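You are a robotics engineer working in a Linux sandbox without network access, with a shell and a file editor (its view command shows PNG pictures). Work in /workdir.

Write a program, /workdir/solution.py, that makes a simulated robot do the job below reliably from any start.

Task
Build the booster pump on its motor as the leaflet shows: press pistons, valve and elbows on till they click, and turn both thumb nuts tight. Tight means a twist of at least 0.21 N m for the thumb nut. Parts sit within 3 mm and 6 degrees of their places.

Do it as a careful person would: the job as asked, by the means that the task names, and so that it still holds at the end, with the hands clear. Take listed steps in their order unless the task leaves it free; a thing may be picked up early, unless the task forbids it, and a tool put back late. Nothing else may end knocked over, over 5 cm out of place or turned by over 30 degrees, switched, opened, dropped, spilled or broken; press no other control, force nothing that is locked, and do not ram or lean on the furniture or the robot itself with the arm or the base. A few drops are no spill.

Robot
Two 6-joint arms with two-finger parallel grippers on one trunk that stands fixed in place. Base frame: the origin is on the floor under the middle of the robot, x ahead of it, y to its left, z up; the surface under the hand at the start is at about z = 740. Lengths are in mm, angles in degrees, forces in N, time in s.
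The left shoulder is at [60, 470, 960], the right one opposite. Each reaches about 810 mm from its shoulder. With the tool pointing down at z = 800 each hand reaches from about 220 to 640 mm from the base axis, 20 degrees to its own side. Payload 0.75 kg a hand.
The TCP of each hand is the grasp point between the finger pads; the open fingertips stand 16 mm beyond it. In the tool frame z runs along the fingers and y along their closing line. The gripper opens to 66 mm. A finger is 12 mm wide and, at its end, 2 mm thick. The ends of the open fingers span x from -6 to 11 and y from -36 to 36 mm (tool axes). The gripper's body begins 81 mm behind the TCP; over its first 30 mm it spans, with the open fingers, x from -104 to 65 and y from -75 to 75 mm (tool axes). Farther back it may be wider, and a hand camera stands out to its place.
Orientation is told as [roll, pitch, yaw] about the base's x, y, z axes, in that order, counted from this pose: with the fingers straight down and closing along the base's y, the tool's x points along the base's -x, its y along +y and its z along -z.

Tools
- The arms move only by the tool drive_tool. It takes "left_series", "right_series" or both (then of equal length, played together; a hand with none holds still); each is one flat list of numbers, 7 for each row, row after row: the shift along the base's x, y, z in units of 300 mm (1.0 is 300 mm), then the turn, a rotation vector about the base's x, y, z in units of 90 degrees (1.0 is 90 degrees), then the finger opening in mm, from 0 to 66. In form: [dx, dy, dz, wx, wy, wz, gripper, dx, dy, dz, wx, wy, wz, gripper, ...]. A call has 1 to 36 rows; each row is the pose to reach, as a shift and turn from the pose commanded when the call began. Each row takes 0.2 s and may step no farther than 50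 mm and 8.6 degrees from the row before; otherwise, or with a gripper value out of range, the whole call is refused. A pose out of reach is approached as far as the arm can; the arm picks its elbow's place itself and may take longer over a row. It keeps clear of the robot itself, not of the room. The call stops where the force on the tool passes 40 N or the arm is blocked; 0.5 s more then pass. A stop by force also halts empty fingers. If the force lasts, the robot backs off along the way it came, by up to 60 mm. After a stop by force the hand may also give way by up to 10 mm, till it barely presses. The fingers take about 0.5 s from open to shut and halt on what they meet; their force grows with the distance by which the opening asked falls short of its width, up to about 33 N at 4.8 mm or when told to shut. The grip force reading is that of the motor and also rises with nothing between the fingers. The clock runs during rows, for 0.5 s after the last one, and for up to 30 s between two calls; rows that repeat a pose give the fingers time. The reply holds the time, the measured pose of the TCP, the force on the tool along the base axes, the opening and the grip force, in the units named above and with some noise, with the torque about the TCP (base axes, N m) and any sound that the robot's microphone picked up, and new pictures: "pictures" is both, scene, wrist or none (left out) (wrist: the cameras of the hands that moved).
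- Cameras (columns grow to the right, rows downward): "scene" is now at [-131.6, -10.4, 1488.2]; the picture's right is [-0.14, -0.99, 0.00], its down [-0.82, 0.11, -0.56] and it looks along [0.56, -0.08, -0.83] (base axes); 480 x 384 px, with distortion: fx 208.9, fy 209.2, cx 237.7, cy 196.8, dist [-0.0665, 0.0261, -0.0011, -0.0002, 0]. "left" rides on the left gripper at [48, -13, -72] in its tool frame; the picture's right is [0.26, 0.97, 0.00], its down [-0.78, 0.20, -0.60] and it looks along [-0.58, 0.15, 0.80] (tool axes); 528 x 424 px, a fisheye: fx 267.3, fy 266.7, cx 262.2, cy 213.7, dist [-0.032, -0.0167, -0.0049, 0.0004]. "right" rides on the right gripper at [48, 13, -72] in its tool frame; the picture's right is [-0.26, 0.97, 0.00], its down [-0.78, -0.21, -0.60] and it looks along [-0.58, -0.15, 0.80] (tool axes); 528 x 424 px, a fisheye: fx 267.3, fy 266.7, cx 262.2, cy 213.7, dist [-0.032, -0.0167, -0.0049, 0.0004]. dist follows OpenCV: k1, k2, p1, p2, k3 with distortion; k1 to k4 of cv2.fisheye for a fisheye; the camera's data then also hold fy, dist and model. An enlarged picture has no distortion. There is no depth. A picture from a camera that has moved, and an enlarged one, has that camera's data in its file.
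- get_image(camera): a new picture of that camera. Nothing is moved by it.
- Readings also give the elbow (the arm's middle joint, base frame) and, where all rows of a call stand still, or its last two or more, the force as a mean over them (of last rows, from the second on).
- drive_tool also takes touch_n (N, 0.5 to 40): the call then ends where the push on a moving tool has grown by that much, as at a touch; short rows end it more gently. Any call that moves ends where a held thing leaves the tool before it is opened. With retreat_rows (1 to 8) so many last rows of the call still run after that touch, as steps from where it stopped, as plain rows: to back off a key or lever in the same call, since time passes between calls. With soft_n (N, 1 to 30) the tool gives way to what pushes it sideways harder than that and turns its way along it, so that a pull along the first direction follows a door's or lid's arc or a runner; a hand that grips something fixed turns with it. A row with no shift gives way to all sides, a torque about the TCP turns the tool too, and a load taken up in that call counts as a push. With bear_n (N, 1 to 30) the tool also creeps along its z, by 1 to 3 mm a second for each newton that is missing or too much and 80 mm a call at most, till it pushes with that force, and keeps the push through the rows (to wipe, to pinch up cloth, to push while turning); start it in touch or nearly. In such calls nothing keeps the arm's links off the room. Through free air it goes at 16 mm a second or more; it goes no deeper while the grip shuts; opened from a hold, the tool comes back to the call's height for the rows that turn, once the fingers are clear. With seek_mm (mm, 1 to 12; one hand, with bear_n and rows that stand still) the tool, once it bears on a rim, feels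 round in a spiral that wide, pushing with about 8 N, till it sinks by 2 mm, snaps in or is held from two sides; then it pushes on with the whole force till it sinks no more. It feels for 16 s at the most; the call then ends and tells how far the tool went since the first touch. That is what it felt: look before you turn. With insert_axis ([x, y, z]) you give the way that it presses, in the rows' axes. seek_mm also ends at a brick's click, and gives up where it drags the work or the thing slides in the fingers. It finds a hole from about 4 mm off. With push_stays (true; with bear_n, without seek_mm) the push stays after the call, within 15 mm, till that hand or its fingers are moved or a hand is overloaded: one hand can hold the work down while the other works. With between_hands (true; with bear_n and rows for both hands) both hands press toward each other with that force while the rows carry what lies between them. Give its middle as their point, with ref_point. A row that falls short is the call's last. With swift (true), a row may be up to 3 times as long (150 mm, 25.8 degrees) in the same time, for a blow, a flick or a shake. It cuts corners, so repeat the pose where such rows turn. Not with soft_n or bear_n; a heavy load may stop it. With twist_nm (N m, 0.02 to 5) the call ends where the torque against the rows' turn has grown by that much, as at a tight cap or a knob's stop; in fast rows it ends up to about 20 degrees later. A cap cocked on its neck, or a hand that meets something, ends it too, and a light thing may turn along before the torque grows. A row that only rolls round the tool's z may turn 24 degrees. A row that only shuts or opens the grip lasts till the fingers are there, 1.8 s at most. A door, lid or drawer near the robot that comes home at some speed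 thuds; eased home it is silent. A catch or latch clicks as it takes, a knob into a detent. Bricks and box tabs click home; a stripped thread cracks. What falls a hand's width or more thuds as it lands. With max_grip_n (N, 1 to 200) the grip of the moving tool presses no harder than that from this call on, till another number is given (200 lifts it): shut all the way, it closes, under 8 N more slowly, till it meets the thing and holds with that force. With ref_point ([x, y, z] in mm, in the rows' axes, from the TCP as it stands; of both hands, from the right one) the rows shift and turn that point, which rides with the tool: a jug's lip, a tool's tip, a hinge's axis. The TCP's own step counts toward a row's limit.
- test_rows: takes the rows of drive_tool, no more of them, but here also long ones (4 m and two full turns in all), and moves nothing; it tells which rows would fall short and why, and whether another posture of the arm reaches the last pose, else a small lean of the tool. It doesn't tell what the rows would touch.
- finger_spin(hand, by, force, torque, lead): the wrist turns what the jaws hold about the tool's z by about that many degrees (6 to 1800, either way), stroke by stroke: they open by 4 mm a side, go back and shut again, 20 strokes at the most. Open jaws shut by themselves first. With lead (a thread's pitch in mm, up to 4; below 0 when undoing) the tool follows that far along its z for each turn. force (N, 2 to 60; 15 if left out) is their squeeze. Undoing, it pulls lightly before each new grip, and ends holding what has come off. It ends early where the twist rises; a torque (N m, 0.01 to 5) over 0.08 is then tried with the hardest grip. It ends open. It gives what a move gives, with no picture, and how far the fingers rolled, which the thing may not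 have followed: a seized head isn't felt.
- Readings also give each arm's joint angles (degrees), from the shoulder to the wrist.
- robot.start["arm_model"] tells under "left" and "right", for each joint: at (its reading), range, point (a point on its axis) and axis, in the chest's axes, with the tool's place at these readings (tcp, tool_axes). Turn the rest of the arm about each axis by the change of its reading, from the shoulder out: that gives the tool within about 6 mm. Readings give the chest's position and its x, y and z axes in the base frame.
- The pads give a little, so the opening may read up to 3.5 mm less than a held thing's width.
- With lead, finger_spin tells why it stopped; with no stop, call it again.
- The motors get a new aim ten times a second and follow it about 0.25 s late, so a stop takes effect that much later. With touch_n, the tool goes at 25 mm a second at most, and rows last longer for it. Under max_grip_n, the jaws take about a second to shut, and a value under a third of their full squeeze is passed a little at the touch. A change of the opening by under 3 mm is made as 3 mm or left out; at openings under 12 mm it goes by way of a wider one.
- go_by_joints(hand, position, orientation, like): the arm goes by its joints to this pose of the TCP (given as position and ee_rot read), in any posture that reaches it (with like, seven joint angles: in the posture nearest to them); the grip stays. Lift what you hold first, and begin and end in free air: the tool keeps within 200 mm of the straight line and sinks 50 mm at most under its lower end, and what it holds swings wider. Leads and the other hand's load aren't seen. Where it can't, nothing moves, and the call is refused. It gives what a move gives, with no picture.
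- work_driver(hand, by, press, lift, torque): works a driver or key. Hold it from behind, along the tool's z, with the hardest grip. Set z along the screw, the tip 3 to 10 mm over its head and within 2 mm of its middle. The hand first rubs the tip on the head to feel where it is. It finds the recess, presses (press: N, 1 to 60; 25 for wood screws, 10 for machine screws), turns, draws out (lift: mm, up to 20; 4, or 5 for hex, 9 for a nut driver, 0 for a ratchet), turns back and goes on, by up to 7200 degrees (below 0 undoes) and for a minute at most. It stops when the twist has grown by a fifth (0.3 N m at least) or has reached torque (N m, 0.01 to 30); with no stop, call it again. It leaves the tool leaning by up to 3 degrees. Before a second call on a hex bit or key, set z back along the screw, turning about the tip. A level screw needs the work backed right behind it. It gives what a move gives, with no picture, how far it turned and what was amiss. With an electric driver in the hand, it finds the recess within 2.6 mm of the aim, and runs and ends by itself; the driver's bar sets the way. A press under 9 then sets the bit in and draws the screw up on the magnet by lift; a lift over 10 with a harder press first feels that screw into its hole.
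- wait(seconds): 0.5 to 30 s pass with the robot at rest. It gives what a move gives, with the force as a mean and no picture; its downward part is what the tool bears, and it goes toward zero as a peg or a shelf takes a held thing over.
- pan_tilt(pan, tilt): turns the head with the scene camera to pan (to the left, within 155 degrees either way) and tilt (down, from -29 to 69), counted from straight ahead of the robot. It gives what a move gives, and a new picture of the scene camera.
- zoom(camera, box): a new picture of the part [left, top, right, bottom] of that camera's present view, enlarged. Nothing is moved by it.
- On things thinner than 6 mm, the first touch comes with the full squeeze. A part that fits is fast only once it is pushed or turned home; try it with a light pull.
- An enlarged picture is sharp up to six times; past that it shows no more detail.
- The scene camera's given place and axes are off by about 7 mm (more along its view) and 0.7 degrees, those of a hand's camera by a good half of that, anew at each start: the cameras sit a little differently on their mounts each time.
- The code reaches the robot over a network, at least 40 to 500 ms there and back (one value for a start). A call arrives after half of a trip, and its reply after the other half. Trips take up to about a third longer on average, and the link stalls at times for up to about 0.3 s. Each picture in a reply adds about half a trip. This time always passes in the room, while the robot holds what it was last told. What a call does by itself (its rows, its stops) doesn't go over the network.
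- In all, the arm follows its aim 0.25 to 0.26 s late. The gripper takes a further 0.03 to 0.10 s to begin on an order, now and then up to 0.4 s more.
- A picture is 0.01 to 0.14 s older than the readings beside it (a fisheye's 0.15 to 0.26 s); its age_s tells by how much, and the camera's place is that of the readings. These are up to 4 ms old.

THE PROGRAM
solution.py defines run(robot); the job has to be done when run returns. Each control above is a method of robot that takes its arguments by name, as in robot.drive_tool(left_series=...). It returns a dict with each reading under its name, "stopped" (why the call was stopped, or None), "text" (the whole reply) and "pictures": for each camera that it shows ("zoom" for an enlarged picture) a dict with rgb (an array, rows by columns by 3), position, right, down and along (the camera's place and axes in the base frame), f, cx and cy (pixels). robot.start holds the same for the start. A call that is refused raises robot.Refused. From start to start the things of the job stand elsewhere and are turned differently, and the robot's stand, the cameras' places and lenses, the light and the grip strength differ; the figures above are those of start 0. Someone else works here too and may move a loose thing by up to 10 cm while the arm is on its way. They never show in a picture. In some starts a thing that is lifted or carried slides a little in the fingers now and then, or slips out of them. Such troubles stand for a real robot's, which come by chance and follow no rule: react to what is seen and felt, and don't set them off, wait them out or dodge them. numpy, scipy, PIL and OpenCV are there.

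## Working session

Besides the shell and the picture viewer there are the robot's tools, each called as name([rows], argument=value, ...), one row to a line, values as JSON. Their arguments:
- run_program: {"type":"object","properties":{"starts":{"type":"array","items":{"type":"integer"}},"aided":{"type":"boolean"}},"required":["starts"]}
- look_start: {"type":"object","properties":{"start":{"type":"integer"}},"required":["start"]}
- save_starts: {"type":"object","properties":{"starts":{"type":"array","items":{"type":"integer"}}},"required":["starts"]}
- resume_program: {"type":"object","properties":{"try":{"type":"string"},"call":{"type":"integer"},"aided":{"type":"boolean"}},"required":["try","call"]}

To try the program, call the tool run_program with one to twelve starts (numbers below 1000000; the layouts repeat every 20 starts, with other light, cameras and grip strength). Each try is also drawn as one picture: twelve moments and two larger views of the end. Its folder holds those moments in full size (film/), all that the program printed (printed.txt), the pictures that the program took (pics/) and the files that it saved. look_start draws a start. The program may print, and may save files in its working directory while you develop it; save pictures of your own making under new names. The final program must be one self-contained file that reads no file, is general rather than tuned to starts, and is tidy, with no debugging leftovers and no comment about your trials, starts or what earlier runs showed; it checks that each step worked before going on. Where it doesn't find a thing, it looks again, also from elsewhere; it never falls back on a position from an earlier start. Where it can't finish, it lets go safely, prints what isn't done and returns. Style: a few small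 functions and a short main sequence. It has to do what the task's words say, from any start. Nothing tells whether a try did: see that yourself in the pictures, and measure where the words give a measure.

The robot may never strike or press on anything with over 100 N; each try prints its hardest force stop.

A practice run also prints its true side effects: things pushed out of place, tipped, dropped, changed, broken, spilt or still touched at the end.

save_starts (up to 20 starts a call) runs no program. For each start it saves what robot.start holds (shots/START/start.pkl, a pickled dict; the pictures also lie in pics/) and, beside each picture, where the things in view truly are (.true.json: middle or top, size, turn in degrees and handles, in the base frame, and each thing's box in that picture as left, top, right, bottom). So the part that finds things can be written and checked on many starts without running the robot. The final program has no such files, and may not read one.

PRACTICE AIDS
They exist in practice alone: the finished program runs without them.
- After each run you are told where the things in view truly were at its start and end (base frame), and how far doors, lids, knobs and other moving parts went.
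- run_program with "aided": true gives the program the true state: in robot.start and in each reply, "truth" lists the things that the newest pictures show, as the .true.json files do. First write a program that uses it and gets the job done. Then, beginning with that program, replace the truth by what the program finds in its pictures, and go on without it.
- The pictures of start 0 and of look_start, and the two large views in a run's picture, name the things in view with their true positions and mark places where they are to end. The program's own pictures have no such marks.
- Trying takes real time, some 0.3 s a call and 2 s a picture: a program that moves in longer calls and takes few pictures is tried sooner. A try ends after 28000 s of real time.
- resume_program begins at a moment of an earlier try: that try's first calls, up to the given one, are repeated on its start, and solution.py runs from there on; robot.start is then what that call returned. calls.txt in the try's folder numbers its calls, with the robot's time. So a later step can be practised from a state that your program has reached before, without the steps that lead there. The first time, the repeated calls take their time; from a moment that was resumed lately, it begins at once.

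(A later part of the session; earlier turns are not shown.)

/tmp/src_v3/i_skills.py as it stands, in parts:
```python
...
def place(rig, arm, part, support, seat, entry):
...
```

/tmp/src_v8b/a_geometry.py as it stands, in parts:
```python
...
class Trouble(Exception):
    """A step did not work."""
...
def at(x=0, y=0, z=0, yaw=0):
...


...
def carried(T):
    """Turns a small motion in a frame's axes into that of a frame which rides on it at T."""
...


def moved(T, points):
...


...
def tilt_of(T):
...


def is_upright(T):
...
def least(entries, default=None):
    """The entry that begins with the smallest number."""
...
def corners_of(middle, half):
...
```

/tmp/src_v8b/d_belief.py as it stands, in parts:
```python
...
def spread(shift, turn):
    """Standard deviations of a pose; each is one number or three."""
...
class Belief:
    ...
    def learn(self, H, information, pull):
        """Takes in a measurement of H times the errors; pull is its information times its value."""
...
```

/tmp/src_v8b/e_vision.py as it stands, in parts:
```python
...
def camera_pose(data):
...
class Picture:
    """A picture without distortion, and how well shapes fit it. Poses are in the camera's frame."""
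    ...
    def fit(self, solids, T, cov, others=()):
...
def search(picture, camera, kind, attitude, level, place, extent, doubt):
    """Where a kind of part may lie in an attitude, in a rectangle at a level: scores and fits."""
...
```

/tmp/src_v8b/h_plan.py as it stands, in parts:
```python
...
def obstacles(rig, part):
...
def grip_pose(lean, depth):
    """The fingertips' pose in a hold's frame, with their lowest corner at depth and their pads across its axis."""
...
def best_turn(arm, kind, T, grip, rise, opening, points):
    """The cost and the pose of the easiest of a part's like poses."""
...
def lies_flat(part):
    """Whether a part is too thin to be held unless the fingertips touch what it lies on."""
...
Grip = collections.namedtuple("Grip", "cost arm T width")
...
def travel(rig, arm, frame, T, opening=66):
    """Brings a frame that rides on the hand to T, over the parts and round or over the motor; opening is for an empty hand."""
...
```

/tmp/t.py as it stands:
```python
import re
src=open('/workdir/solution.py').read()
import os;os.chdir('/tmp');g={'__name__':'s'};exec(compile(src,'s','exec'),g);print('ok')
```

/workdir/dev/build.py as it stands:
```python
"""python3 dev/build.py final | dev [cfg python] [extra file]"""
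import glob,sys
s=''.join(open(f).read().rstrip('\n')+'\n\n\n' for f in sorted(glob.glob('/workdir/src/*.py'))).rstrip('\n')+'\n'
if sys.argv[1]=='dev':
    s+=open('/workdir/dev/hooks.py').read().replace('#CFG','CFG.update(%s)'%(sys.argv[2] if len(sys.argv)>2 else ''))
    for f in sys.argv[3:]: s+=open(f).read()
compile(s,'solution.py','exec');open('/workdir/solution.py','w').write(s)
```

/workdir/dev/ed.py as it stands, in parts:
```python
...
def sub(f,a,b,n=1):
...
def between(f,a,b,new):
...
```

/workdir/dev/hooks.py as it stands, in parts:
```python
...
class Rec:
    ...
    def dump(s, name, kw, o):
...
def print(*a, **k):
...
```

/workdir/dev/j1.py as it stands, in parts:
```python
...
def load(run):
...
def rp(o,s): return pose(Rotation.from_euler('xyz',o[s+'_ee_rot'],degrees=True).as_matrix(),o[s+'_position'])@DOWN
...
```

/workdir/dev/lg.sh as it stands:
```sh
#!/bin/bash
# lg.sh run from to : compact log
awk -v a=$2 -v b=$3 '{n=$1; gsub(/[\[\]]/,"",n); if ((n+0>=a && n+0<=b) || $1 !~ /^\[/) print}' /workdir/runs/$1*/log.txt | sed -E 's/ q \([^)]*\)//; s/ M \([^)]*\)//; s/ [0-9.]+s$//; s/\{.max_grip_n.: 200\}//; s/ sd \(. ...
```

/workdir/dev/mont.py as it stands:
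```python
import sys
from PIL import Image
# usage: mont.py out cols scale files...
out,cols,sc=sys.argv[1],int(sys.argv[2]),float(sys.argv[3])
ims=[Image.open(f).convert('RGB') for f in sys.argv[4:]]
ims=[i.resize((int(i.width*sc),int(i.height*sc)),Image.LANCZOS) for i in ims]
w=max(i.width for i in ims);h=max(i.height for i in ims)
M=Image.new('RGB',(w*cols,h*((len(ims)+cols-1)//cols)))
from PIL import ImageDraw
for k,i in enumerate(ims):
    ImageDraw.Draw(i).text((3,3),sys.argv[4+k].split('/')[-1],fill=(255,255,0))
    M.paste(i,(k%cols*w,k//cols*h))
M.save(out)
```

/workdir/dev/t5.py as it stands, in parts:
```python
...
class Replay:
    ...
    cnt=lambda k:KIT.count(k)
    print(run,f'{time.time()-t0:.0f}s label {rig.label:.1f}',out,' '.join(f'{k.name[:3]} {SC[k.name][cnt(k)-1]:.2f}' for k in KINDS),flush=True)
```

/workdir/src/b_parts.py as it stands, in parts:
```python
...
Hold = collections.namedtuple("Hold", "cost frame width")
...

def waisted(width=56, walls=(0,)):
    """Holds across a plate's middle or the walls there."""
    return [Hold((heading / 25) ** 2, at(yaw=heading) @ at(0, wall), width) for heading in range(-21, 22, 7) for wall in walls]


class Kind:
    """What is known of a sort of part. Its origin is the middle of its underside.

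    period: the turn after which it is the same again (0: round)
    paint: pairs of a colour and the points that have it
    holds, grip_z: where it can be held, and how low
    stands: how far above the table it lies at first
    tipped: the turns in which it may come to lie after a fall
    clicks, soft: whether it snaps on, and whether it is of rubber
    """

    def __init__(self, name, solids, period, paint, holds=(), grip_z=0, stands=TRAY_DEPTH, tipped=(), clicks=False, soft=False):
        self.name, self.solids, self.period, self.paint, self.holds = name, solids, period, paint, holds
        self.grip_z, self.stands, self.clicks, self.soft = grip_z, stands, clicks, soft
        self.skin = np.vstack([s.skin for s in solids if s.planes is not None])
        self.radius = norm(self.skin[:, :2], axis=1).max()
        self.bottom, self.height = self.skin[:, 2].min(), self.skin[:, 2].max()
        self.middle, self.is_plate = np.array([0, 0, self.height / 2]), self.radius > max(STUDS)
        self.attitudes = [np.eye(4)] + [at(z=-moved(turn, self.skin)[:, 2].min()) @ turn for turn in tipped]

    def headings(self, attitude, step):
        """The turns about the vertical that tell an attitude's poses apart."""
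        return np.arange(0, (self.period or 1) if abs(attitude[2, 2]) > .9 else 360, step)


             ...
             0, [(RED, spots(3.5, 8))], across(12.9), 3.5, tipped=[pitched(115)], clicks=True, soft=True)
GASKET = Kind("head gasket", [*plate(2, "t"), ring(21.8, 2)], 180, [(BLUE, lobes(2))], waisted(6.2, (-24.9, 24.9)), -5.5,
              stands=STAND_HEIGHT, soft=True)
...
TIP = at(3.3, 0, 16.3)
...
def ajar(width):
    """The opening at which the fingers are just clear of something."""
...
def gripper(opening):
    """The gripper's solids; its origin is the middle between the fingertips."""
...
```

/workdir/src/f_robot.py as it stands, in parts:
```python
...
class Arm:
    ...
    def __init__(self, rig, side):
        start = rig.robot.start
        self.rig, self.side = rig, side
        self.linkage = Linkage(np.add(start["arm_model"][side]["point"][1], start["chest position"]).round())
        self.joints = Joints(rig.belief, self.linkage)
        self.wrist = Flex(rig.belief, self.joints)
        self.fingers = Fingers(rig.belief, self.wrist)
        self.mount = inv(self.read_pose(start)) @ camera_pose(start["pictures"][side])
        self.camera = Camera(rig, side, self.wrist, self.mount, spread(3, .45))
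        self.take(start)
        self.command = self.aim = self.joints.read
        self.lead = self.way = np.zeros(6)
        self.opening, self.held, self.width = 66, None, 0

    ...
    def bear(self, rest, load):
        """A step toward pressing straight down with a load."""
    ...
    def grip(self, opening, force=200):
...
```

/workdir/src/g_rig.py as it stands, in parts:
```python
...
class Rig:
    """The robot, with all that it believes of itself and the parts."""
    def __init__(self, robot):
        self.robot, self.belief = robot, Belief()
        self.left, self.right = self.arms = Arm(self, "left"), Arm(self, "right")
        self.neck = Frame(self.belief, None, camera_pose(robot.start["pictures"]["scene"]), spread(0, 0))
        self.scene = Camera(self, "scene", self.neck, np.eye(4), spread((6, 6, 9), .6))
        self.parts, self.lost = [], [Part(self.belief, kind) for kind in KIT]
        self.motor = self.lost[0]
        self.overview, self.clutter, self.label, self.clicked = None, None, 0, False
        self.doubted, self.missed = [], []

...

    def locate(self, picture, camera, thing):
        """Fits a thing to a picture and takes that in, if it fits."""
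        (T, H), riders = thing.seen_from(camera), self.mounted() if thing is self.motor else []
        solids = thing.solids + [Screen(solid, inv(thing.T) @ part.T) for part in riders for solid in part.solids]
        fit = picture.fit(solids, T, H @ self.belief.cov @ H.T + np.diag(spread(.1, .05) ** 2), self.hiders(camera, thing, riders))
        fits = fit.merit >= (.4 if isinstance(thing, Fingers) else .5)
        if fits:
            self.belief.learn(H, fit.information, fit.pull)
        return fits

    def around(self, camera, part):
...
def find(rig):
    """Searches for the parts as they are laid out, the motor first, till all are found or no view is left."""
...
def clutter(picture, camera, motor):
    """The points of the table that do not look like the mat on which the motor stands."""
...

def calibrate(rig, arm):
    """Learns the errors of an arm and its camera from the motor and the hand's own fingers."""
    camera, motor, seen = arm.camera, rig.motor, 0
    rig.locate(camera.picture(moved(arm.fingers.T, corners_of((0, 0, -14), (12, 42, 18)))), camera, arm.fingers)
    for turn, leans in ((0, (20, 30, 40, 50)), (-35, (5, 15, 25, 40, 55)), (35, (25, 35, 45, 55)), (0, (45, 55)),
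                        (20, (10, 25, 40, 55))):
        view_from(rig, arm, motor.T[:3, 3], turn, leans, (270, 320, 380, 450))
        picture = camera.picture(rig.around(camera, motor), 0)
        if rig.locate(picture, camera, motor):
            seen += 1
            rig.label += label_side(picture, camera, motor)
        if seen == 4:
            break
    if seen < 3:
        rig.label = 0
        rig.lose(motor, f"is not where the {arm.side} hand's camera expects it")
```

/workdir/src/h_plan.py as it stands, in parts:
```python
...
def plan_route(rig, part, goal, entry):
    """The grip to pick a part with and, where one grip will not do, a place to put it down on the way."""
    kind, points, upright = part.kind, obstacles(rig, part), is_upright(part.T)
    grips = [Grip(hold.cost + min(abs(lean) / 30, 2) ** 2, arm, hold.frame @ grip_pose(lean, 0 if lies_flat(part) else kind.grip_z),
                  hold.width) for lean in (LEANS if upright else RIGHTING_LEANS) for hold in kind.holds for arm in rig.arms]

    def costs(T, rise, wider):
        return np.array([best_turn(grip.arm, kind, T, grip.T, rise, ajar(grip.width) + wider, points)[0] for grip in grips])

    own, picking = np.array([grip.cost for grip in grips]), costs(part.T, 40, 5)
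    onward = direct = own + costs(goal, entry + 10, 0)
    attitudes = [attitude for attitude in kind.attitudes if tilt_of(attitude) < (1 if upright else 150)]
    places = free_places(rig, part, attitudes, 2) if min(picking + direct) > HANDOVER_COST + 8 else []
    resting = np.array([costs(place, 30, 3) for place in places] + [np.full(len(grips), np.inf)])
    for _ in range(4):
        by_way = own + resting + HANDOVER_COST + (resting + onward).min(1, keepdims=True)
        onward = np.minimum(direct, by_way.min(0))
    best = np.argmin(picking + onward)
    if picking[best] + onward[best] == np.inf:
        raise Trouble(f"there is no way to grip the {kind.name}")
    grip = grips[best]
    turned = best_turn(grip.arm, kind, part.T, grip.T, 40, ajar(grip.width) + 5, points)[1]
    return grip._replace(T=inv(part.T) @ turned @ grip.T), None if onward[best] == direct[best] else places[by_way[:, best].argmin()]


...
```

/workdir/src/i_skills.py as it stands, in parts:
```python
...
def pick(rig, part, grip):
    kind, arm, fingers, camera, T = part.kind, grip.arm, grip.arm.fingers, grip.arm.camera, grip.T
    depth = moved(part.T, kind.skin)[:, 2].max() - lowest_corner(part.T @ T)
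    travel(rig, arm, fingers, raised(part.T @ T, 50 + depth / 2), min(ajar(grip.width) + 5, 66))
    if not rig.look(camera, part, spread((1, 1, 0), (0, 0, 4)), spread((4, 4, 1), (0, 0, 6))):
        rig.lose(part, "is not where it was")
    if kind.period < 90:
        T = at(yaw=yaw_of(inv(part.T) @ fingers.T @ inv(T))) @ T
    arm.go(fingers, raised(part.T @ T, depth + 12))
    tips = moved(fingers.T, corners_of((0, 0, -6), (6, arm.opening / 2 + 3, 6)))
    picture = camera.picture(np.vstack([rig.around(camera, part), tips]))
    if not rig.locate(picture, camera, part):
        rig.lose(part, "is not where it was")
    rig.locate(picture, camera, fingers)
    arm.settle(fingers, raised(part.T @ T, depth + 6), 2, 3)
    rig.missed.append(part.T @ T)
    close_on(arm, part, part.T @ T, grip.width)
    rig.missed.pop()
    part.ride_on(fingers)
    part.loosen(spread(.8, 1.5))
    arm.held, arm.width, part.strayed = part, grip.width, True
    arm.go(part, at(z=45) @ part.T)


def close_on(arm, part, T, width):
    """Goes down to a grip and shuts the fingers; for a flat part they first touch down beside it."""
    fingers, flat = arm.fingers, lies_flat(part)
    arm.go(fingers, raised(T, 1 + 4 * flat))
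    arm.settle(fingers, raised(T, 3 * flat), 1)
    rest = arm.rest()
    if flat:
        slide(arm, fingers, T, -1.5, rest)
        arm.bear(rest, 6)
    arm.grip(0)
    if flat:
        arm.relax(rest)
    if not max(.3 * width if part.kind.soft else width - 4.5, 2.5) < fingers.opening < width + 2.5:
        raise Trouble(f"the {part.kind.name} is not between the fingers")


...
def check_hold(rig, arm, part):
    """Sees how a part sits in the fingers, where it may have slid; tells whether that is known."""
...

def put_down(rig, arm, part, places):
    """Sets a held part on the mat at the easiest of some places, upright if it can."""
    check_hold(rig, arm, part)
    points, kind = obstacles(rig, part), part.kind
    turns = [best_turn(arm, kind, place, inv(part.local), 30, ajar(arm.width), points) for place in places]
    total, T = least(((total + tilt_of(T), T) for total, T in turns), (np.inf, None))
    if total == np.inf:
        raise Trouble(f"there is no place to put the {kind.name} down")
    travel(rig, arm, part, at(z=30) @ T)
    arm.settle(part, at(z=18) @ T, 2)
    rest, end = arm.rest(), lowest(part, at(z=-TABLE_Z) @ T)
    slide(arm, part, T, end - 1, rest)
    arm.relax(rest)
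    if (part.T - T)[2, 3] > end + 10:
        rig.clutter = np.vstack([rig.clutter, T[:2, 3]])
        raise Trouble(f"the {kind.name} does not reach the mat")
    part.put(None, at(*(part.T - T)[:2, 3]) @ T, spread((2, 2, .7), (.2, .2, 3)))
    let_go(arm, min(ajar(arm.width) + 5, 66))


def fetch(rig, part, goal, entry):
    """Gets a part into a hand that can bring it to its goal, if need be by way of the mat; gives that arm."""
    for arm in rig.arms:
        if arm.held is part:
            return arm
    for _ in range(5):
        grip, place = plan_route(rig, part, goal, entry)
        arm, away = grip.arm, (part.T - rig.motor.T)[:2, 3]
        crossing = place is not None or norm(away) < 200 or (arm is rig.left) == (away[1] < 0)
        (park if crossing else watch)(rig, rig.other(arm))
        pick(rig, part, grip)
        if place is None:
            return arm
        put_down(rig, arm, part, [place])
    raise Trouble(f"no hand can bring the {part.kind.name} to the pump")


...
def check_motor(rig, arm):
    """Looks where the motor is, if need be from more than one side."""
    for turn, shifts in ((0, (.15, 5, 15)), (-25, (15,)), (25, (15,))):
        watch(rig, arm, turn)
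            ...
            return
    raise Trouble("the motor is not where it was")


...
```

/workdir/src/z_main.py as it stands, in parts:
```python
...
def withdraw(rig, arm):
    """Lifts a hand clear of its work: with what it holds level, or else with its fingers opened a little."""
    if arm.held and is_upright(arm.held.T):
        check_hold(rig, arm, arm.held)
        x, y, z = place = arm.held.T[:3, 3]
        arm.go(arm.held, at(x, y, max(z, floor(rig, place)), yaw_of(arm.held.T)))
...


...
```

```bash
cd /workdir && for e in 229 324 380 448 577; do awk -v a=$((e-7)) -v b=$e '{n=substr($1,2)+0; if (n>=a && n<=b) print}' runs/042_start112/log.txt | grep -E "^\[[0-9]+\] R t" | sed -E 's/ t[0-9]+ n[0-9]+//; s/Fingers to/to/; s/ M \S+//; s/\{.max_grip_n.: /f/' | cut -c1-150; echo; done | head -48
```

```text
[222] R to (421.1 55.1 745.6) err (1.4 1.2 0.2) rot (0.4 -0.1 0.1) F (-0.6 -2.2 1.0) g 18.1 q (61 54 66 -23 34 44) 
[223] R to (421.1 55.1 745.6) err (-0.0 -0.0 0.0) rot (-0.2 0.4 -0.1) F (-0.6 -1.8 -0.8) g 18.1 q (61 54 65 -22 35 43) 
[224] R to (421.1 55.1 742.6) err (0.2 2.1 3.0) rot (0.5 -0.1 -0.2) F (0.3 1.1 2.0) g 18.1 q (61 54 66 -23 34 44) 
[225] R to (421.1 55.1 739.6) err (1.3 3.0 5.1) rot (1.0 -0.5 -0.1) F (-0.2 -0.3 1.0) g 18.1 q (61 54 66 -24 33 45) 
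[226] R to (421.1 55.1 736.6) err (-0.2 1.3 2.5) rot (0.5 -0.2 -0.4) F (-1.0 -1.7 1.5) g 18.1 q (61 54 66 -24 33 45) 
[227] R tips (420.2 56.5 738.2) F (1.1 1.1 3.5) g 18.1 q (61 54 66 -24 33 45) 
[228] R tips (423.5 54.1 738.3) F (-0.4 -0.4 6.3) g 0.0 q (61 54 66 -24 33 46) f14}
[229] R tips (423.9 54.2 738.8) F (1.1 1.4 -0.6) g 0.0 q (61 54 66 -25 33 46) 

[317] R to (418.6 93.2 745.8) err (-0.3 -1.5 -2.3) rot (-0.2 0.4 -0.3) F (0.6 1.6 -1.8) g 18.3 q (65 58 62 -41 31 64) 
[318] R to (418.6 93.2 745.8) err (0.4 -1.1 -2.0) rot (-0.1 0.1 -0.2) F (2.7 4.5 -1.4) g 18.3 q (65 58 62 -41 31 64) 
[319] R to (418.6 93.2 740.9) err (0.6 0.6 4.4) rot (0.2 -0.1 -0.0) F (-2.1 -4.8 1.6) g 18.3 q (65 58 62 -41 31 65) 
[320] R to (418.6 93.2 737.9) err (-0.5 0.6 4.1) rot (0.1 -0.0 0.0) F (-1.2 -4.9 2.6) g 18.3 q (65 58 62 -42 31 65) 
[321] R to (418.6 93.2 734.9) err (-0.1 1.1 5.6) rot (0.2 -0.1 0.0) F (-2.3 -4.7 3.0) g 18.5 q (65 59 61 -42 31 65) 
[322] R tips (418.4 94.5 740.0) F (0.8 -1.1 9.4) g 18.3 q (65 59 61 -42 31 65) 
[323] R tips (422.6 90.6 740.0) F (-0.6 -1.7 9.3) g 0.0 q (65 59 61 -42 31 65) f14}
[324] R tips (422.8 90.6 740.8) F (0.6 1.8 -0.8) g 0.0 q (65 59 61 -42 31 65) 

[373] R to (449.0 57.4 745.5) err (0.5 2.3 2.5) rot (0.3 -0.3 0.1) F (-0.2 0.2 1.1) g 18.3 q (56 55 62 -10 31 18) 
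[374] R to (449.0 57.4 745.5) err (1.2 -0.0 1.1) rot (-0.2 -0.3 -0.2) F (-1.8 -2.9 2.0) g 18.3 q (56 55 62 -11 32 19) 
[375] R to (449.0 57.4 745.5) err (-0.2 -2.2 -1.7) rot (-0.7 0.2 -0.4) F (0.0 -0.1 1.3) g 18.3 q (56 56 62 -10 32 19) 
[376] R to (449.0 57.4 740.8) err (-0.2 0.8 1.2) rot (0.1 -0.2 0.3) F (0.4 1.0 1.8) g 18.3 q (56 56 62 -10 31 18) 
[377] R to (449.0 57.4 737.8) err (-1.8 -0.1 -1.6) rot (-0.1 0.2 0.4) F (-2.4 -1.8 1.0) g 18.3 q (56 56 62 -10 31 18) 
[378] R tips (447.2 57.9 736.0) F (-0.6 -0.1 7.2) g 18.3 q (56 56 62 -9 30 18) 
[379] R tips (448.6 57.1 738.6) F (-1.3 -2.5 2.5) g 0.0 q (56 56 63 -10 30 18) f14}
[380] R tips (449.6 58.3 740.5) F (-2.2 -3.3 -0.1) g 0.0 q (56 56 62 -10 31 18) 

[441] R to (408.4 95.8 745.5) err (1.0 1.5 -0.3) rot (0.6 -0.3 0.1) F (2.3 4.1 -0.7) g 18.5 q (60 57 59 -6 32 12) 
[442] R to (408.4 95.8 745.5) err (1.2 -1.0 -1.0) rot (0.1 -0.2 -0.2) F (-1.1 0.7 -1.5) g 18.5 q (60 57 59 -6 32 12) 
[443] R to (408.4 95.8 745.5) err (-0.4 -0.8 -1.3) rot (0.1 0.1 0.0) F (1.0 0.8 -1.5) g 18.5 q (60 57 59 -6 32 12) 
[444] R to (408.4 95.8 741.2) err (0.2 0.5 2.6) rot (0.1 0.1 -0.1) F (-2.7 -4.9 2.0) g 18.5 q (60 57 58 -6 33 12) 
[445] R to (408.4 95.8 738.2) err (-0.5 -0.7 1.2) rot (-0.2 0.2 -0.2) F (-2.8 -6.1 1.7) g 18.5 q (61 58 59 -6 33 12) 
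[446] R tips (408.2 95.7 738.3) F (-3.9 -6.2 9.0) g 18.5 q (61 58 58 -6 33 12) 
[447] R tips (412.3 93.7 738.6) F (-2.1 -5.7 7.3) g 0.0 q (60 58 58 -6 33 12) f200}
[448] R tips (412.4 93.7 738.7) F (-0.7 -1.5 2.8) g 0.0 q (60 58 58 -6 33 12) 

[570] R to (375.8 20.0 747.7) err (-1.6 -0.6 1.4) rot (0.0 0.2 0.3) F (-2.6 -3.7 0.9) g 17.8 q (49 48 76 37 44 -82) 
[571] R to (375.8 20.0 745.7) err (2.6 0.9 2.3) rot (0.3 -0.6 -0.3) F (-1.3 -0.9 1.5) g 17.8 q (49 49 76 37 42 -82) 
[572] R to (375.8 20.0 745.7) err (0.4 0.7 -0.0) rot (0.1 -0.2 -0.0) F (-0.3 -0.5 1.0) g 17.8 q (49 49 76 37 43 -83) 
[573] R to (375.8 20.0 742.7) err (-1.4 -0.5 -0.6) rot (-0.2 0.1 0.0) F (-1.7 -1.6 1.1) g 17.8 q (49 49 76 38 43 -83) 
[574] R to (375.8 20.0 739.7) err (-2.1 -1.0 -0.7) rot (-0.3 0.4 0.1) F (-3.4 -3.4 1.7) g 17.8 q (49 50 76 38 43 -83) 
[575] R tips (373.9 19.2 738.6) F (0.3 0.7 8.3) g 17.8 q (49 50 76 38 43 -83) 
[576] R tips (376.9 17.6 738.9) F (-0.4 -0.5 7.2) g 0.0 q (48 50 75 38 43 -83) f200}
[577] R tips (377.0 17.8 739.0) F (1.0 1.5 2.1) g 0.0 q (48 50 76 38 43 -83) 
```

```bash
cd /workdir && bash dev/lg.sh 042_start115 318 392 150 | grep -E "PRINT|STOPPED|RES|-- |gasket|KEY" | sed -E 's/ F \([^)]*\) M \S+//' | cut -c1-140 | head -50
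```

```text
[318] -- slide
[327] R t471 head gasket to (469.9 55.1 785.3) err (-1.6 0.3 -11.8) rot (-0.5 0.2 0.2) g 4.2 
[328]   fit p328 right head gasket   BAD sh 0.51 me 0.44 n 155 d (1.0 4.7 -0.8 -1.2 5.3 1.7)
[329]   fit p329 right head gasket   ok  sh 0.91 me 0.88 n 135 d (-0.4 9.0 0.4 -0.3 -0.2 12.1)
[330] STOPPED stopped in row 13 (right hand): the held thing left the tool; the commanded pose is now the measured one
[330] KEY heard thud
[330] RES flat r lean 40 head 0 f 200 4.2(1 -0 -0 12) TROUBLE the head gasket slipped out of the fingers
[330] -- stand_back
[332] -- recover
[340]   search p340 head gasket tilt 0 0.94/1.00(540 27 746) 0.94/1.00(539 27 747)
[342]   search p342 head gasket tilt 0 0.75/1.00(535 26 752) 0.40/0.55(535 26 751)
[342]   fit p342 left  head gasket   ok  sh 1.00 me 1.00 n 229 d (-0.0 0.0 0.0 -0.0 0.0 -0.0)
[342] found left head gasket (535 26 752) (45)
[344]   fit p344 left  head gasket   ok  sh 1.00 me 1.00 n 229 d (-0.5 0.4 0.8 -0.3 -0.1 0.2)
[344] EXAMINE True head gasket (539 27 747) (535.0 26.4 752.2) tilt 18
[344] -- pick
[347]   fit p347 left  head gasket   ok  sh 1.00 me 0.99 n 203 d (-1.0 -0.2 -0.9 0.0 0.5 -0.1)
[349]   fit p349 left  head gasket   ok  sh 0.98 me 0.97 n 229 d (0.5 -0.1 -0.3 0.1 0.1 0.1)
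[352] -- slide
[359] L t515 head gasket to (534.7 26.2 796.5) err (-0.2 0.3 -8.4) rot (0.5 0.3 -0.4) g 5.7 
[360]   fit p360 left  head gasket   ok  sh 0.67 me 0.66 n 163 d (0.3 -0.8 1.4 0.1 3.3 -1.7)
[361] L t518 head gasket to (535.8 25.8 944.9) err (0.3 0.4 -2.3) rot (0.1 0.5 -0.1) g 4.6 
[363] L t528 head gasket to (455.3 54.7 944.9) err (-0.3 -3.5 15.4) rot (-1.5 0.5 -2.0) g 4.6 
[364] L t529 head gasket to (455.3 54.7 940.0) err (-0.0 1.6 -7.7) rot (0.5 0.8 -0.4) g 4.6 
[365] L t530 head gasket to (455.3 84.7 950.0) err (-2.1 0.1 -0.5) rot (0.1 -0.2 0.4) g 4.6 
[366] L t532 head gasket to (455.3 54.7 925.0) err (0.1 0.6 7.8) rot (-0.3 -0.7 0.2) g 4.6 
[367] L t533 head gasket to (455.3 54.7 910.0) err (0.5 -0.4 1.2) rot (-0.2 -0.2 -0.1) g 4.6 
[369]   fit p369 left  head gasket   BAD sh 0.17 me 0.16 n 164 d (-0.4 0.3 -1.2 0.2 -0.2 -0.5)
[370]   fit p370 left  head gasket   ok  sh 0.97 me 0.92 n 135 d (-3.0 0.1 5.7 28.1 0.3 0.0)
[370] -- put_down
[371]   fit p371 left  head gasket   ok  sh 0.93 me 0.93 n 135 d (-0.0 -0.0 0.0 0.0 -0.0 -0.0)
[371] RES flat l lean 40 head -21 f 14 5.7(1 0 3 -2) 4.6(7 28 3 -2) TROUBLE there is no place to put the head gasket down
[371] -- stand_back
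[372]   fit p372 left  head gasket   ok  sh 0.93 me 0.93 n 135 d (0.0 -0.0 0.0 0.0 -0.0 -0.0)
[373] L t540 head gasket to (456.5 54.1 944.9) err (0.9 -4.0 -3.2) rot (-0.8 -0.5 1.5) g 4.6 
[373] -- put_down
[374]   fit p374 left  head gasket   BAD sh 0.24 me 0.15 n 147 d (0.5 3.9 -4.0 3.7 -2.4 -4.0)
[375]   fit p375 left  head gasket   BAD sh 0.31 me 0.28 n 156 d (2.2 4.4 -6.6 0.9 -15.4 4.1)
[375] PRINT Trouble: there is no place to put the head gasket down.
[377] -- put_down
[378]   fit p378 left  head gasket   BAD sh 0.36 me 0.29 n 153 d (5.4 0.3 -9.6 20.3 -21.9 -31.1)
[379]   fit p379 left  head gasket   BAD sh 0.34 me 0.24 n 202 d (-25.7 -7.6 3.9 0.8 -15.1 53.4)
[379] PRINT Trouble: there is no place to put the head gasket down.
[379] -- put_down
[380]   fit p380 left  head gasket   BAD sh 0.43 me 0.37 n 152 d (1.8 0.5 -5.2 25.4 -34.6 -24.8)
[381]   fit p381 left  head gasket   BAD sh 0.46 me 0.30 n 229 d (-23.1 -18.2 -15.0 5.2 -1.4 86.2)
[381] PRINT Trouble: there is no place to put the head gasket down.
[381] -- put_down
[382]   fit p382 left  head gasket   BAD sh 0.48 me 0.33 n 229 d (-23.7 -16.7 -13.1 5.8 -1.4 87.1)
[383]   fit p383 left  head gasket   BAD sh 0.40 me 0.36 n 186 d (-8.4 7.0 -4.8 16.1 -32.8 -34.6)
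```

```bash
cd /workdir && for r in 112 115 104 106; do echo "== $r $(grep offsets runs/042_start$r/log.txt | cut -d' ' -f3-8 | tr '\n' ' ')"; awk '/ tips .* g (1[6-9]|20)\.[0-9] q/ && !/max_grip/ {pre=$0} /max_grip/ && / g [0-6]\./ && pre!="" { split(pre,a,"[()]"); split($0,b,"[()]"); split(a[2],p," "); split(b[2],q," "); g=$0; sub(/.* g /,"",g); sub(/ .*/,"",g); s=sprintf("%s z%.1f d(%.1f %.1f %.1f) g%s", $2, p[3], q[1]-p[1], q[2]-p[2], q[3]-p[3], g); pre="" } /RES flat/{ if ($4=="r" || c++<3) printf "%s L%s h%s%s | ", s, $6, $8, ($0 ~ /TROUBLE/ ? " XX" : ""); s="" }' runs/042_start$r/log.txt; echo; done; bash dev/lg.sh 042_start112 306 317 150 | grep -E "fit" ; bash dev/lg.sh 042_start112 325 345 150 | grep -E "fit" | head -4
```

```text
== 112 (0.96 -0.02 -0.19 -2.04 -2.88 -2.46) (-0.57 1.26 -1.16 -0.54 2.00 0.05) 
R z735.7 d(-1.2 1.2 0.1) g4.2 L30 h0 | L z742.3 d(0.2 -0.4 0.1) g4.6 L30 h14 | R z736.3 d(-2.6 1.5 -0.1) g4.4 L30 h-7 |  L30 h0 XX | R z738.2 d(3.3 -2.4 0.1) g0.0 L30 h14 XX | R z736.2 d(-1.3 2.0 0.2) g4.2 L30 h0 | R z737.8 d(-1.6 1.5 -0.2) g5.2 L40 h-7 | R z740.0 d(4.2 -3.9 0.0) g0.0 L40 h0 XX | R z738.0 d(-1.4 1.7 0.2) g4.2 L40 h-7 | R z736.0 d(1.4 -0.8 2.6) g0.0 L30 h14 XX | R z738.1 d(-0.1 0.1 -0.7) g4.6 L30 h-7 XX | R z738.3 d(4.1 -2.0 0.3) g0.0 L30 h21 XX | L z741.4 d(0.1 0.2 0.0) g5.0 L15 h-14 | L z741.4 d(1.9 2.1 -0.1) g5.5 L15 h-7 | R z738.6 d(3.0 -1.6 0.3) g0.0 L30 h-14 XX | R z737.4 d(-1.1 -0.6 -0.9) g5.5 L30 h-14 XX | R z736.9 d(0.3 -0.3 -0.3) g4.2 L30 h-21 | 
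== 115 (-0.44 -0.45 0.58 3.45 -1.77 -0.05) (0.09 -0.15 0.53 -1.05 -0.95 -1.13) 
R z743.5 d(1.9 -0.5 0.2) g4.6 L30 h0 | R z743.7 d(2.3 -0.8 0.1) g4.2 L30 h14 | R z744.3 d(-1.2 2.0 0.1) g4.9 L30 h21 | R z743.8 d(-2.6 2.3 0.2) g4.2 L30 h14 | R z743.5 d(1.1 -0.5 -0.1) g4.6 L30 h21 | R z743.6 d(-3.4 3.7 -0.1) g4.6 L30 h14 | R z744.1 d(-1.6 1.4 0.1) g4.2 L40 h0 XX | L z747.6 d(0.5 1.7 -1.9) g5.7 L40 h-21 XX |  L40 h-21 XX | 
== 104 (-0.99 -0.07 0.34 1.54 2.19 -1.46) (3.14 0.43 -0.10 -7.77 -0.33 1.64) 
L z743.2 d(0.1 0.9 -0.1) g4.1 L30 h-7 | L z742.2 d(1.3 1.9 -0.1) g5.1 L30 h7 | L z742.5 d(1.4 0.4 -0.1) g5.1 L30 h0 | R z744.5 d(-1.3 1.2 0.0) g5.4 L40 h-21 | R z744.1 d(2.1 -1.2 -0.1) g4.9 L40 h-21 XX | R z743.0 d(-0.5 1.2 0.0) g4.6 L30 h14 XX | R z743.0 d(-0.9 0.9 -0.1) g3.8 L30 h14 | R z743.0 d(0.4 0.2 0.1) g4.6 L30 h14 | 
== 106 (0.13 -0.17 0.16 1.18 0.42 -3.71) (-0.25 0.05 -0.23 1.66 -1.48 -1.59) 
L z742.2 d(-1.6 -0.2 -0.3) g4.6 L30 h7 | L z742.5 d(2.7 2.2 0.0) g4.8 L30 h7 | L z742.3 d(1.8 1.2 0.3) g4.1 L30 h-7 | 
[310]   fit p310 right head gasket   ok  sh 1.00 me 1.00 n 229 d (-0.6 -2.1 -0.4 -0.1 0.1 0.1)
[312]   fit p312 right head gasket   ok  sh 0.99 me 0.99 n 196 d (-0.1 -0.4 -0.2 -0.1 0.0 0.0)
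[312]   fit p312 right Fingers       BAD sh 0.25 me 0.23 n 157 d (0.0 0.5 0.4 0.1 0.0 0.0)
[333]   fit p333 right head gasket   ok  sh 1.00 me 0.97 n 194 d (0.1 3.3 -0.1 0.0 0.0 -0.5)
[335]   fit p335 right head gasket   ok  sh 0.98 me 0.97 n 183 d (0.1 0.4 0.0 -0.0 0.0 -0.1)
[335]   fit p335 right Fingers       BAD sh 0.29 me 0.27 n 157 d (0.1 0.5 0.4 0.1 0.0 0.0)
[344]   fit p344 right head gasket   BAD sh 0.38 me 0.32 n 151 d (-3.8 3.2 -0.7 -0.7 -1.7 -1.3)
```

```bash
cd /workdir && for r in runs/04[012]_* runs/03[79]_*; do echo -n "$(basename $r | sed 's/_start/:/') "; for s in left right; do grep "fit.* $s *Fingers" $r/log.txt | awk '{for(i=1;i<=NF;i++) if($i=="sh") v=$(i+1); n++; if(n==1) {f=v; d=$0; sub(/.* d \(/,"",d); sub(/\).*/,"",d)}; t+=v; if ($0~/BAD/) b++} END{printf "first %.2f (%s) mean %.2f bad %d/%d | ", f,d,t/n,b,n}'; done; echo; done; n=$(grep "fit.* right *Fingers" runs/042_start112/log.txt | head -1 | sed -E 's/.*fit p([0-9]+).*/\1/'); python3 dev/mont.py /tmp/m.jpg 3 0.85 runs/042_start112/fit_$(printf %04d $n).jpg runs/042_start112/fit_0312.jpg runs/042_start112/fit_0335.jpg
```

```text
040:63 first 0.94 (-4.3 0.9 6.3 -0.2 0.1 0.1) mean 0.91 bad 0/5 | first 0.76 (-3.1 2.1 -0.5 -0.2 -0.1 0.0) mean 0.82 bad 0/10 | 
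040:66 first 0.93 (-7.6 -2.4 3.7 0.1 -0.4 0.2) mean 0.86 bad 0/5 | first 0.93 (2.1 3.4 -3.2 0.0 -0.5 -0.1) mean 0.85 bad 0/8 | 
040:72 first 0.98 (4.9 -0.3 -2.4 0.3 -0.1 0.4) mean 0.97 bad 0/5 | first 0.92 (4.1 -2.5 -4.7 -0.2 -0.1 -0.3) mean 0.87 bad 0/16 | 
040:79 first 0.92 (-8.6 1.6 4.8 0.1 -0.4 0.2) mean 0.89 bad 0/4 | first 0.97 (2.4 -0.9 5.9 -0.3 -0.2 0.5) mean 0.92 bad 0/17 | 
041:81 first 0.92 (-4.6 -1.1 -1.1 0.1 0.1 0.2) mean 0.90 bad 0/9 | first 0.95 (0.1 -1.6 3.3 -0.3 -0.2 -0.0) mean 0.91 bad 0/19 | 
041:86 first 0.92 (-3.1 -3.6 4.4 0.3 -0.3 0.1) mean 0.85 bad 0/9 | first 0.84 (-1.4 2.2 0.9 -0.4 -0.0 -0.3) mean 0.91 bad 0/13 | 
041:93 first 0.94 (0.6 3.5 3.8 0.0 -0.0 -0.2) mean 0.94 bad 0/4 | first 0.91 (2.9 2.7 -1.0 -0.3 0.2 0.4) mean 0.90 bad 0/6 | 
041:95 first 0.92 (-7.6 -0.1 -1.8 0.4 0.5 0.2) mean 0.92 bad 0/5 | first 0.88 (1.8 -3.6 2.3 -0.0 0.1 -0.3) mean 0.85 bad 0/14 | 
042:104 first 0.98 (-2.6 2.4 -0.9 0.1 -0.4 0.0) mean 0.94 bad 0/18 | first 0.94 (-3.9 -3.7 5.1 0.0 -0.1 -0.2) mean 0.88 bad 0/6 | 
042:106 first 0.96 (-3.4 -1.3 3.8 0.4 0.4 0.3) mean 0.90 bad 0/20 | first 0.86 (3.4 0.4 -0.7 -0.3 0.1 -0.4) mean 0.86 bad 0/1 | 
042:112 first 0.93 (-3.6 -0.6 5.1 0.2 0.1 -0.1) mean 0.90 bad 0/9 | first 0.55 (-5.4 -5.9 -1.9 -0.1 0.0 0.4) mean 0.29 bad 13/14 | 
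042:115 first 0.95 (9.2 -0.6 -2.8 0.4 -0.2 -0.2) mean 0.86 bad 0/3 | first 0.87 (0.6 -2.9 1.8 -0.1 0.2 -0.1) mean 0.86 bad 0/8 | 
037:20 first 0.95 (6.2 1.6 -4.0 0.3 -0.3 0.3) mean 0.93 bad 0/5 | first 0.76 (-0.5 2.8 -3.9 -0.4 -0.1 0.0) mean 0.86 bad 0/12 | 
037:26 first 0.92 (-3.7 -0.7 8.9 0.0 -0.2 -0.0) mean 0.88 bad 0/7 | first 0.77 (-5.7 1.5 -0.2 -0.3 -0.0 -0.3) mean 0.80 bad 0/11 | 
037:29 first 0.94 (-5.5 -1.3 4.3 0.2 0.1 0.4) mean 0.92 bad 0/5 | first 0.92 (3.9 -5.2 -7.6 0.1 0.1 0.0) mean 0.86 bad 0/13 | 
037:32 first 0.95 (0.7 0.4 0.6 -0.0 -0.0 0.5) mean 0.96 bad 0/3 | first 0.92 (-2.3 -4.4 3.4 -0.1 0.1 -0.1) mean 0.90 bad 0/7 | 
039:21 first 0.93 (0.6 0.2 -1.6 -0.4 -0.1 -0.0) mean 0.96 bad 0/3 | first 0.89 (5.5 1.6 -3.0 -0.2 -0.1 0.0) mean 0.88 bad 0/3 | 
039:35 first 0.94 (1.4 2.2 -1.6 0.2 0.0 0.1) mean 0.96 bad 0/3 | first 0.90 (0.6 2.4 0.8 -0.2 -0.3 -0.2) mean 0.88 bad 0/7 | 
039:46 first 0.95 (0.4 5.2 1.2 -0.2 -0.3 0.1) mean 0.91 bad 0/3 | first 0.90 (0.7 -3.0 -0.3 0.2 -0.3 -0.3) mean 0.86 bad 0/3 | 
039:52 first 0.95 (-3.9 -0.9 1.1 0.1 0.0 0.1) mean 0.95 bad 0/3 | first 0.91 (8.5 -2.5 -5.1 0.0 0.1 -0.6) mean 0.93 bad 0/6 | 
```

View /tmp/m.jpg

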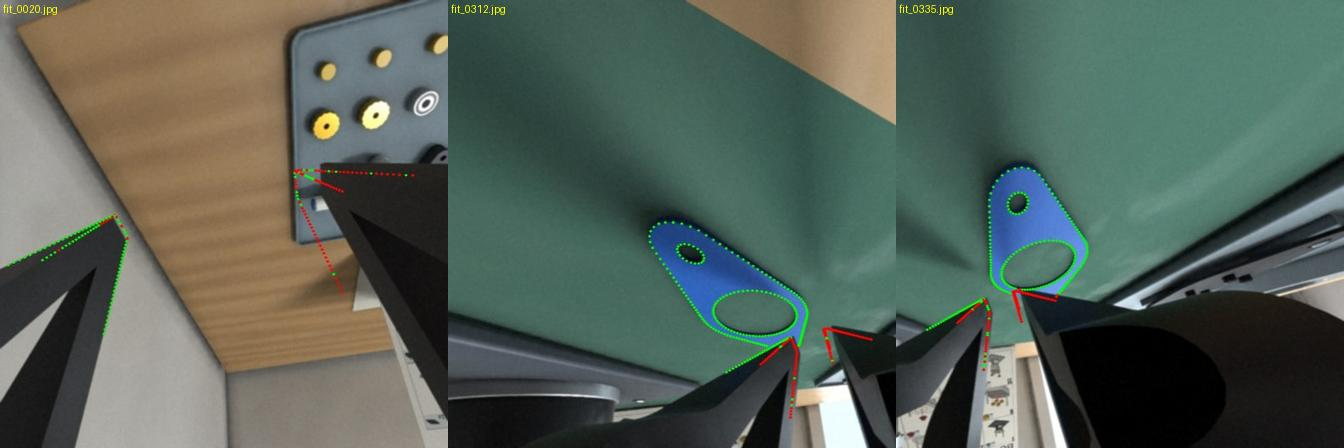

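```bash
cd /workdir; cat > /tmp/f2.py <<'E'
from j1 import *
import re
cases=[]
for d in sorted(glob.glob('/workdir/runs/04[012]_*')+glob.glob('/workdir/runs/03[79]_*')):
    txt=open(d+'/log.txt').read();f=open(d+'/replies.pkl','rb');L=[pickle.load(f) for _ in range(45)]
    for s in('left','right'):
        i=int(re.search(r'fit p(\d+) '+s+' +Fingers',txt).group(1));st=L[0][2]
        mount=inv(rp(st,s))@camera_pose(st['pictures'][s]);op=[o[s+'_opening'] for _,_,o in L[:i] if s+'_opening' in o][-1]
        cases.append((d[-6:]+s[0],L[i][2]['pictures']['zoom'],mount,op))
pickle.dump(cases,open('/tmp/fcases.pkl','wb'))
E
dev/py /tmp/f2.py; cat > /tmp/f3.py <<'E'
from lib import *
cases=pickle.load(open('/tmp/fcases.pkl','rb'))
for sd in (3,4.5,6):
    out=[];D=[];t0=time.time()
    for name,p,mount,op in cases:
        pic=Picture(cv2.imdecode(p['rgb'],1),p['f'],p['cx'],p['cy']);T=inv(mount)@TIP;C=carried(T)
        cov=C@np.diag(spread(sd,.45)**2)@C.T+np.diag(spread(.7,.2)**2)
        f=pic.fit(gripper(round(op,1)),T,cov);out.append((round(f.share,2),round(f.merit,2),name));D.append((f.T-T)[:3,3])
    print(sd,f'{time.time()-t0:.0f}s',[(float(a),float(b),c) for a,b,c in sorted(out)[:6]],'rms',np.sqrt((np.array(D)**2).mean(0)),'max',abs(np.array(D)).max(0),'112:',D[[c[0] for c in cases].index('art112r')])
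E
dev/py /tmp/f3.py
```

```text
3 4s [(0.55, 0.52, 'art112r'), (0.76, 0.75, 'tart20r'), (0.76, 0.76, 'tart63r'), (0.77, 0.75, 'tart26r'), (0.84, 0.83, 'tart86r'), (0.86, 0.85, 'art106r')] rms [2.59 2.64 4.98] max [7.16 6.31 9.93] 112: [-7.16 -3.69 -1.64]
4.5 6s [(0.76, 0.75, 'tart20r'), (0.76, 0.76, 'tart63r'), (0.77, 0.76, 'tart26r'), (0.82, 0.78, 'art112r'), (0.84, 0.84, 'tart86r'), (0.86, 0.86, 'art106r')] rms [2.38 2.58 5.47] max [ 4.87  6.3  14.11] 112: [ -3.06  -1.41 -14.11]
6 5s [(0.76, 0.75, 'tart20r'), (0.76, 0.76, 'tart63r'), (0.77, 0.76, 'tart26r'), (0.81, 0.79, 'art112r'), (0.84, 0.84, 'tart86r'), (0.86, 0.86, 'art106r')] rms [2.38 2.58 5.48] max [ 4.87  6.29 14.12] 112: [ -3.06  -1.4  -14.12]
```

```bash
cd /workdir && cat > /tmp/e.py <<'E'
from ed import *
sub('f','self.mount, spread(3, .45))','self.mount, spread((3.5, 3.5, 7), .45))')
sub('g','spread((6, 6, 9), .6)','spread((6, 6, 12), .6)')
sub('g','''    def locate(self, picture, camera, thing):
        """Fits a thing to a picture and takes that in, if it fits."""''','''    def locate(self, picture, camera, thing, enough=.5):
        """Fits a thing to a picture and takes that in, if it fits well enough."""''')
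sub('g','''        fits = fit.merit >= (.4 if isinstance(thing, Fingers) else .5)
        if fits:
            self.belief.learn(H, fit.information, fit.pull)
        return fits
''','''        if fit.merit >= enough:
            self.belief.learn(H, fit.information, fit.pull)
        return fit.merit >= enough
''')
sub('g','''def calibrate(rig, arm):
    """Learns the errors of an arm and its camera from the motor and the hand's own fingers."""
    camera, motor, seen = arm.camera, rig.motor, 0
    rig.locate(camera.picture(moved(arm.fingers.T, corners_of((0, 0, -14), (12, 42, 18)))), camera, arm.fingers)
''','''def see_fingers(rig, arm):
    """Learns how a hand's camera sits on its mount from the fingertips; both of them have to fit."""
    for opening in (66, 50, 34):
        arm.grip(opening)
        picture = arm.camera.picture(moved(arm.fingers.T, corners_of((0, 0, -14), (12, opening / 2 + 9, 18))), 20)
        if rig.locate(picture, arm.camera, arm.fingers, .66):
            return
    raise Trouble(f"the {arm.side} hand's camera does not show its fingers")


def calibrate(rig, arm):
    """Learns the errors of an arm and its camera from views of the motor."""
    camera, motor, seen = arm.camera, rig.motor, 0
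''')
sub('z','''    for arm in rig.arms:
        calibrate(rig, arm)
''','''    for arm in rig.arms:
        see_fingers(rig, arm)
        calibrate(rig, arm)
''')
# gasket
between('b','def waisted','class Kind','''def waisted():
    """Holds across a plate's middle."""
    return [Hold((heading / 25) ** 2, at(yaw=heading), 56) for heading in range(-21, 22, 7)]


def by_the_wall():
    """Holds on the wall round the gasket's opening. It stays put best a little to either side of its thinnest place."""
    return [Hold(((abs(heading) - 14) / 9) ** 2, at(yaw=heading) @ at(0, wall), 6.2)
            for heading in range(-21, 22, 7) for wall in (-24.9, 24.9)]


''')
sub('b','waisted(6.2, (-24.9, 24.9))','by_the_wall()')
sub('h','''    kind, points, upright = part.kind, obstacles(rig, part), is_upright(part.T)
    grips = [Grip(hold.cost + min(abs(lean) / 30, 2) ** 2, arm, hold.frame @ grip_pose(lean, 0 if lies_flat(part) else kind.grip_z),
                  hold.width) for lean in (LEANS if upright else RIGHTING_LEANS) for hold in kind.holds for arm in rig.arms]
''','''    kind, points, upright = part.kind, obstacles(rig, part), is_upright(part.T)
    depth, easy_lean = (0, 15) if lies_flat(part) else (kind.grip_z, 30)
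    grips = [Grip(hold.cost + (min(lean, 60) / easy_lean) ** 2, arm, hold.frame @ grip_pose(lean, depth), hold.width)
             for lean in (LEANS if upright else RIGHTING_LEANS) for hold in kind.holds for arm in rig.arms]
''')
sub('i','''    """Goes down to a grip and shuts the fingers; for a flat part they first touch down beside it."""''','''    """Goes down to a grip and shuts the fingers. For a flat part they touch down first, and shut gently lest it squeeze out."""''')
sub('i','''        arm.bear(rest, 6)
    arm.grip(0)
''','''        arm.bear(rest, 6)
    arm.grip(0, 11 if flat else 200)
''')
sub('i','arm.held, arm.width, part.strayed = part, grip.width, True','arm.held, arm.width, arm.as_picked, part.strayed = part, grip.width, part.local, True')
sub('f','self.opening, self.held, self.width = 66, None, 0','self.opening, self.held, self.width, self.as_picked = 66, None, 0, None')
between('i','def put_down','    travel(rig, arm, part, at(z=30) @ T)','''def easiest_place(rig, arm, part, places):
    """Where to set a held part down, upright if it can be. One that dangles is set down as it was picked up."""
    points = obstacles(rig, part)
    for part.local in (part.local, arm.as_picked):
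        turns = [best_turn(arm, part.kind, place, inv(part.local), 30, ajar(arm.width), points) for place in places]
        total, T = least(((total + tilt_of(T), T) for total, T in turns), (np.inf, None))
        if total < np.inf:
            return T
    raise Trouble(f"there is no place to put the {part.kind.name} down")


def put_down(rig, arm, part, places):
    """Sets a held part on the mat at one of some places."""
    check_hold(rig, arm, part)
    T = easiest_place(rig, arm, part, places)
''')
sub('i','f"the {kind.name} does not reach the mat"','f"the {part.kind.name} does not reach the mat"')
sub('i','(-25, (15,)), (25, (15,))','(-25, (15, 35)), (25, (15,))')
sub('z','if arm.held and is_upright(arm.held.T):\n        check_hold(rig, arm, arm.held)\n','if arm.held and check_hold(rig, arm, arm.held) and tilt_of(arm.held.T) < 12:\n')
sub('i','    rig.locate(picture, camera, fingers)\n','    rig.locate(picture, camera, fingers)\n')
E
dev/py /tmp/e.py && dev/py p1.py "head g" 2>&1 | tr '\n' ';'; sed -n 18,24p src/a_geometry.py; sed -n 73,90p src/a_geometry.py
```

```text
 0 he:l15 1s; 1 he:l15 1s; 2 he:l30 1s; 3 he:l15 1s; 4 he:l30 1s; 5 he:l35 0s; 6 he:l40 0s; 7 he:l20 1s; 8 he:l25 1s; 9 he:l30 1s;10 he:l25 1s;11 he:l15 1s;12 he:l0>r25 6s;13 he:l35 1s;14 he:l20 1s;15 he:l15>r35 8s;16 he:l35 1s;17 he:l10>r20 7s;18 he:l25 1s;19 he:l5>r20 6s;class Trouble(Exception):
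    """A step did not work."""


# ---------------------------------------------------------------- poses

def pose(rotation, position):
def tilt_of(T):
    return np.degrees(np.arccos(np.clip(T[2, 2], -1, 1)))


def is_upright(T):
    return tilt_of(T) < 40


def wrap(angle, period=360):
    return (angle + period / 2) % period - period / 2


def least(entries, default=None):
    """The entry that begins with the smallest number."""
    return min(entries, key=lambda entry: entry[0], default=default)


def corners_of(middle, half):
```

```bash
cd /workdir && ls runs | sed 's/_start.*//' | uniq -c | awk '$1>4'; for d in runs/007_*; do echo -n "$(basename $d) "; stat -c '%w | %y' $d $d/calls.txt 2>/dev/null | cut -c12-19,50-57 | tr '\n' ' '; ls --time-style=+%T -l $d | awk 'NR>1{print $6}' | sort | sed -n '1p;$p' | tr '\n' ' '; echo; done; for r in runs/042* runs/041* runs/040*; do echo -n "$(basename $r) $(stat -c %y $r/log.txt | cut -c12-19) $(stat -c %y $r/film.png | cut -c12-19) $(stat -c %y $r/state_0.pkl | cut -c12-19); "; done; df -h /workdir | tail -1
```

```text
      8 007
007_start1 00:55:3200:55:43 00:55:4300:00:00 00:00:00 00:55:43 
007_start12 00:55:4500:55:58 00:55:5800:00:00 00:00:00 00:55:58 
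007_start17 00:55:4500:55:55 00:55:5500:00:00 00:00:00 00:55:55 
007_start19 00:55:3200:55:45 00:55:4500:00:00 00:00:00 00:55:45 
007_start2 00:55:3100:55:44 00:55:4400:00:00 00:00:00 00:55:44 
007_start5 00:55:4500:55:56 00:55:5600:00:00 00:00:00 00:55:56 
007_start7 00:55:4500:55:58 00:55:5800:00:00 00:00:00 00:55:58 
007_start9 00:55:3100:55:47 00:55:4700:00:00 00:00:00 00:55:47 
042_start104 00:36:40 00:00:00 00:17:17; 042_start106 00:34:11 00:00:00 00:17:15; 042_start112 00:35:15 00:00:00 00:17:18; 042_start115 00:38:22 00:00:00 00:17:12; 041_start81 22:43:45 00:00:00 21:28:30; 041_start86 23:00:44 00:00:00 21:28:39; 041_start93 21:57:06 00:00:00 21:28:39; 041_start95 22:39:19 00:00:00 21:28:32; 040_start63 19:58:24 00:00:00 19:17:55; 040_start66 19:38:55 00:00:00 19:18:00; 040_start72 20:39:26 00:00:00 19:18:01; 040_start79 20:32:48 00:00:00 19:18:09; /dev/vda        252G  7.5G   74G  10% /
```

```bash
cd /workdir && python3 dev/build.py dev && python3 /tmp/t.py && cp -r src /tmp/src_v9; cat > /tmp/t6.py <<'E'
from t5 import *
L=load('042_start112');rig=Rig(Replay(L));find(rig);print([p.kind.name for p in rig.lost],rig.overview is not None,rig.label,len(clutter(rig.overview,rig.scene,rig.motor)))
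E
dev/py /tmp/t6.py
```

```text
ok
[] True 2.5001752 8748
```

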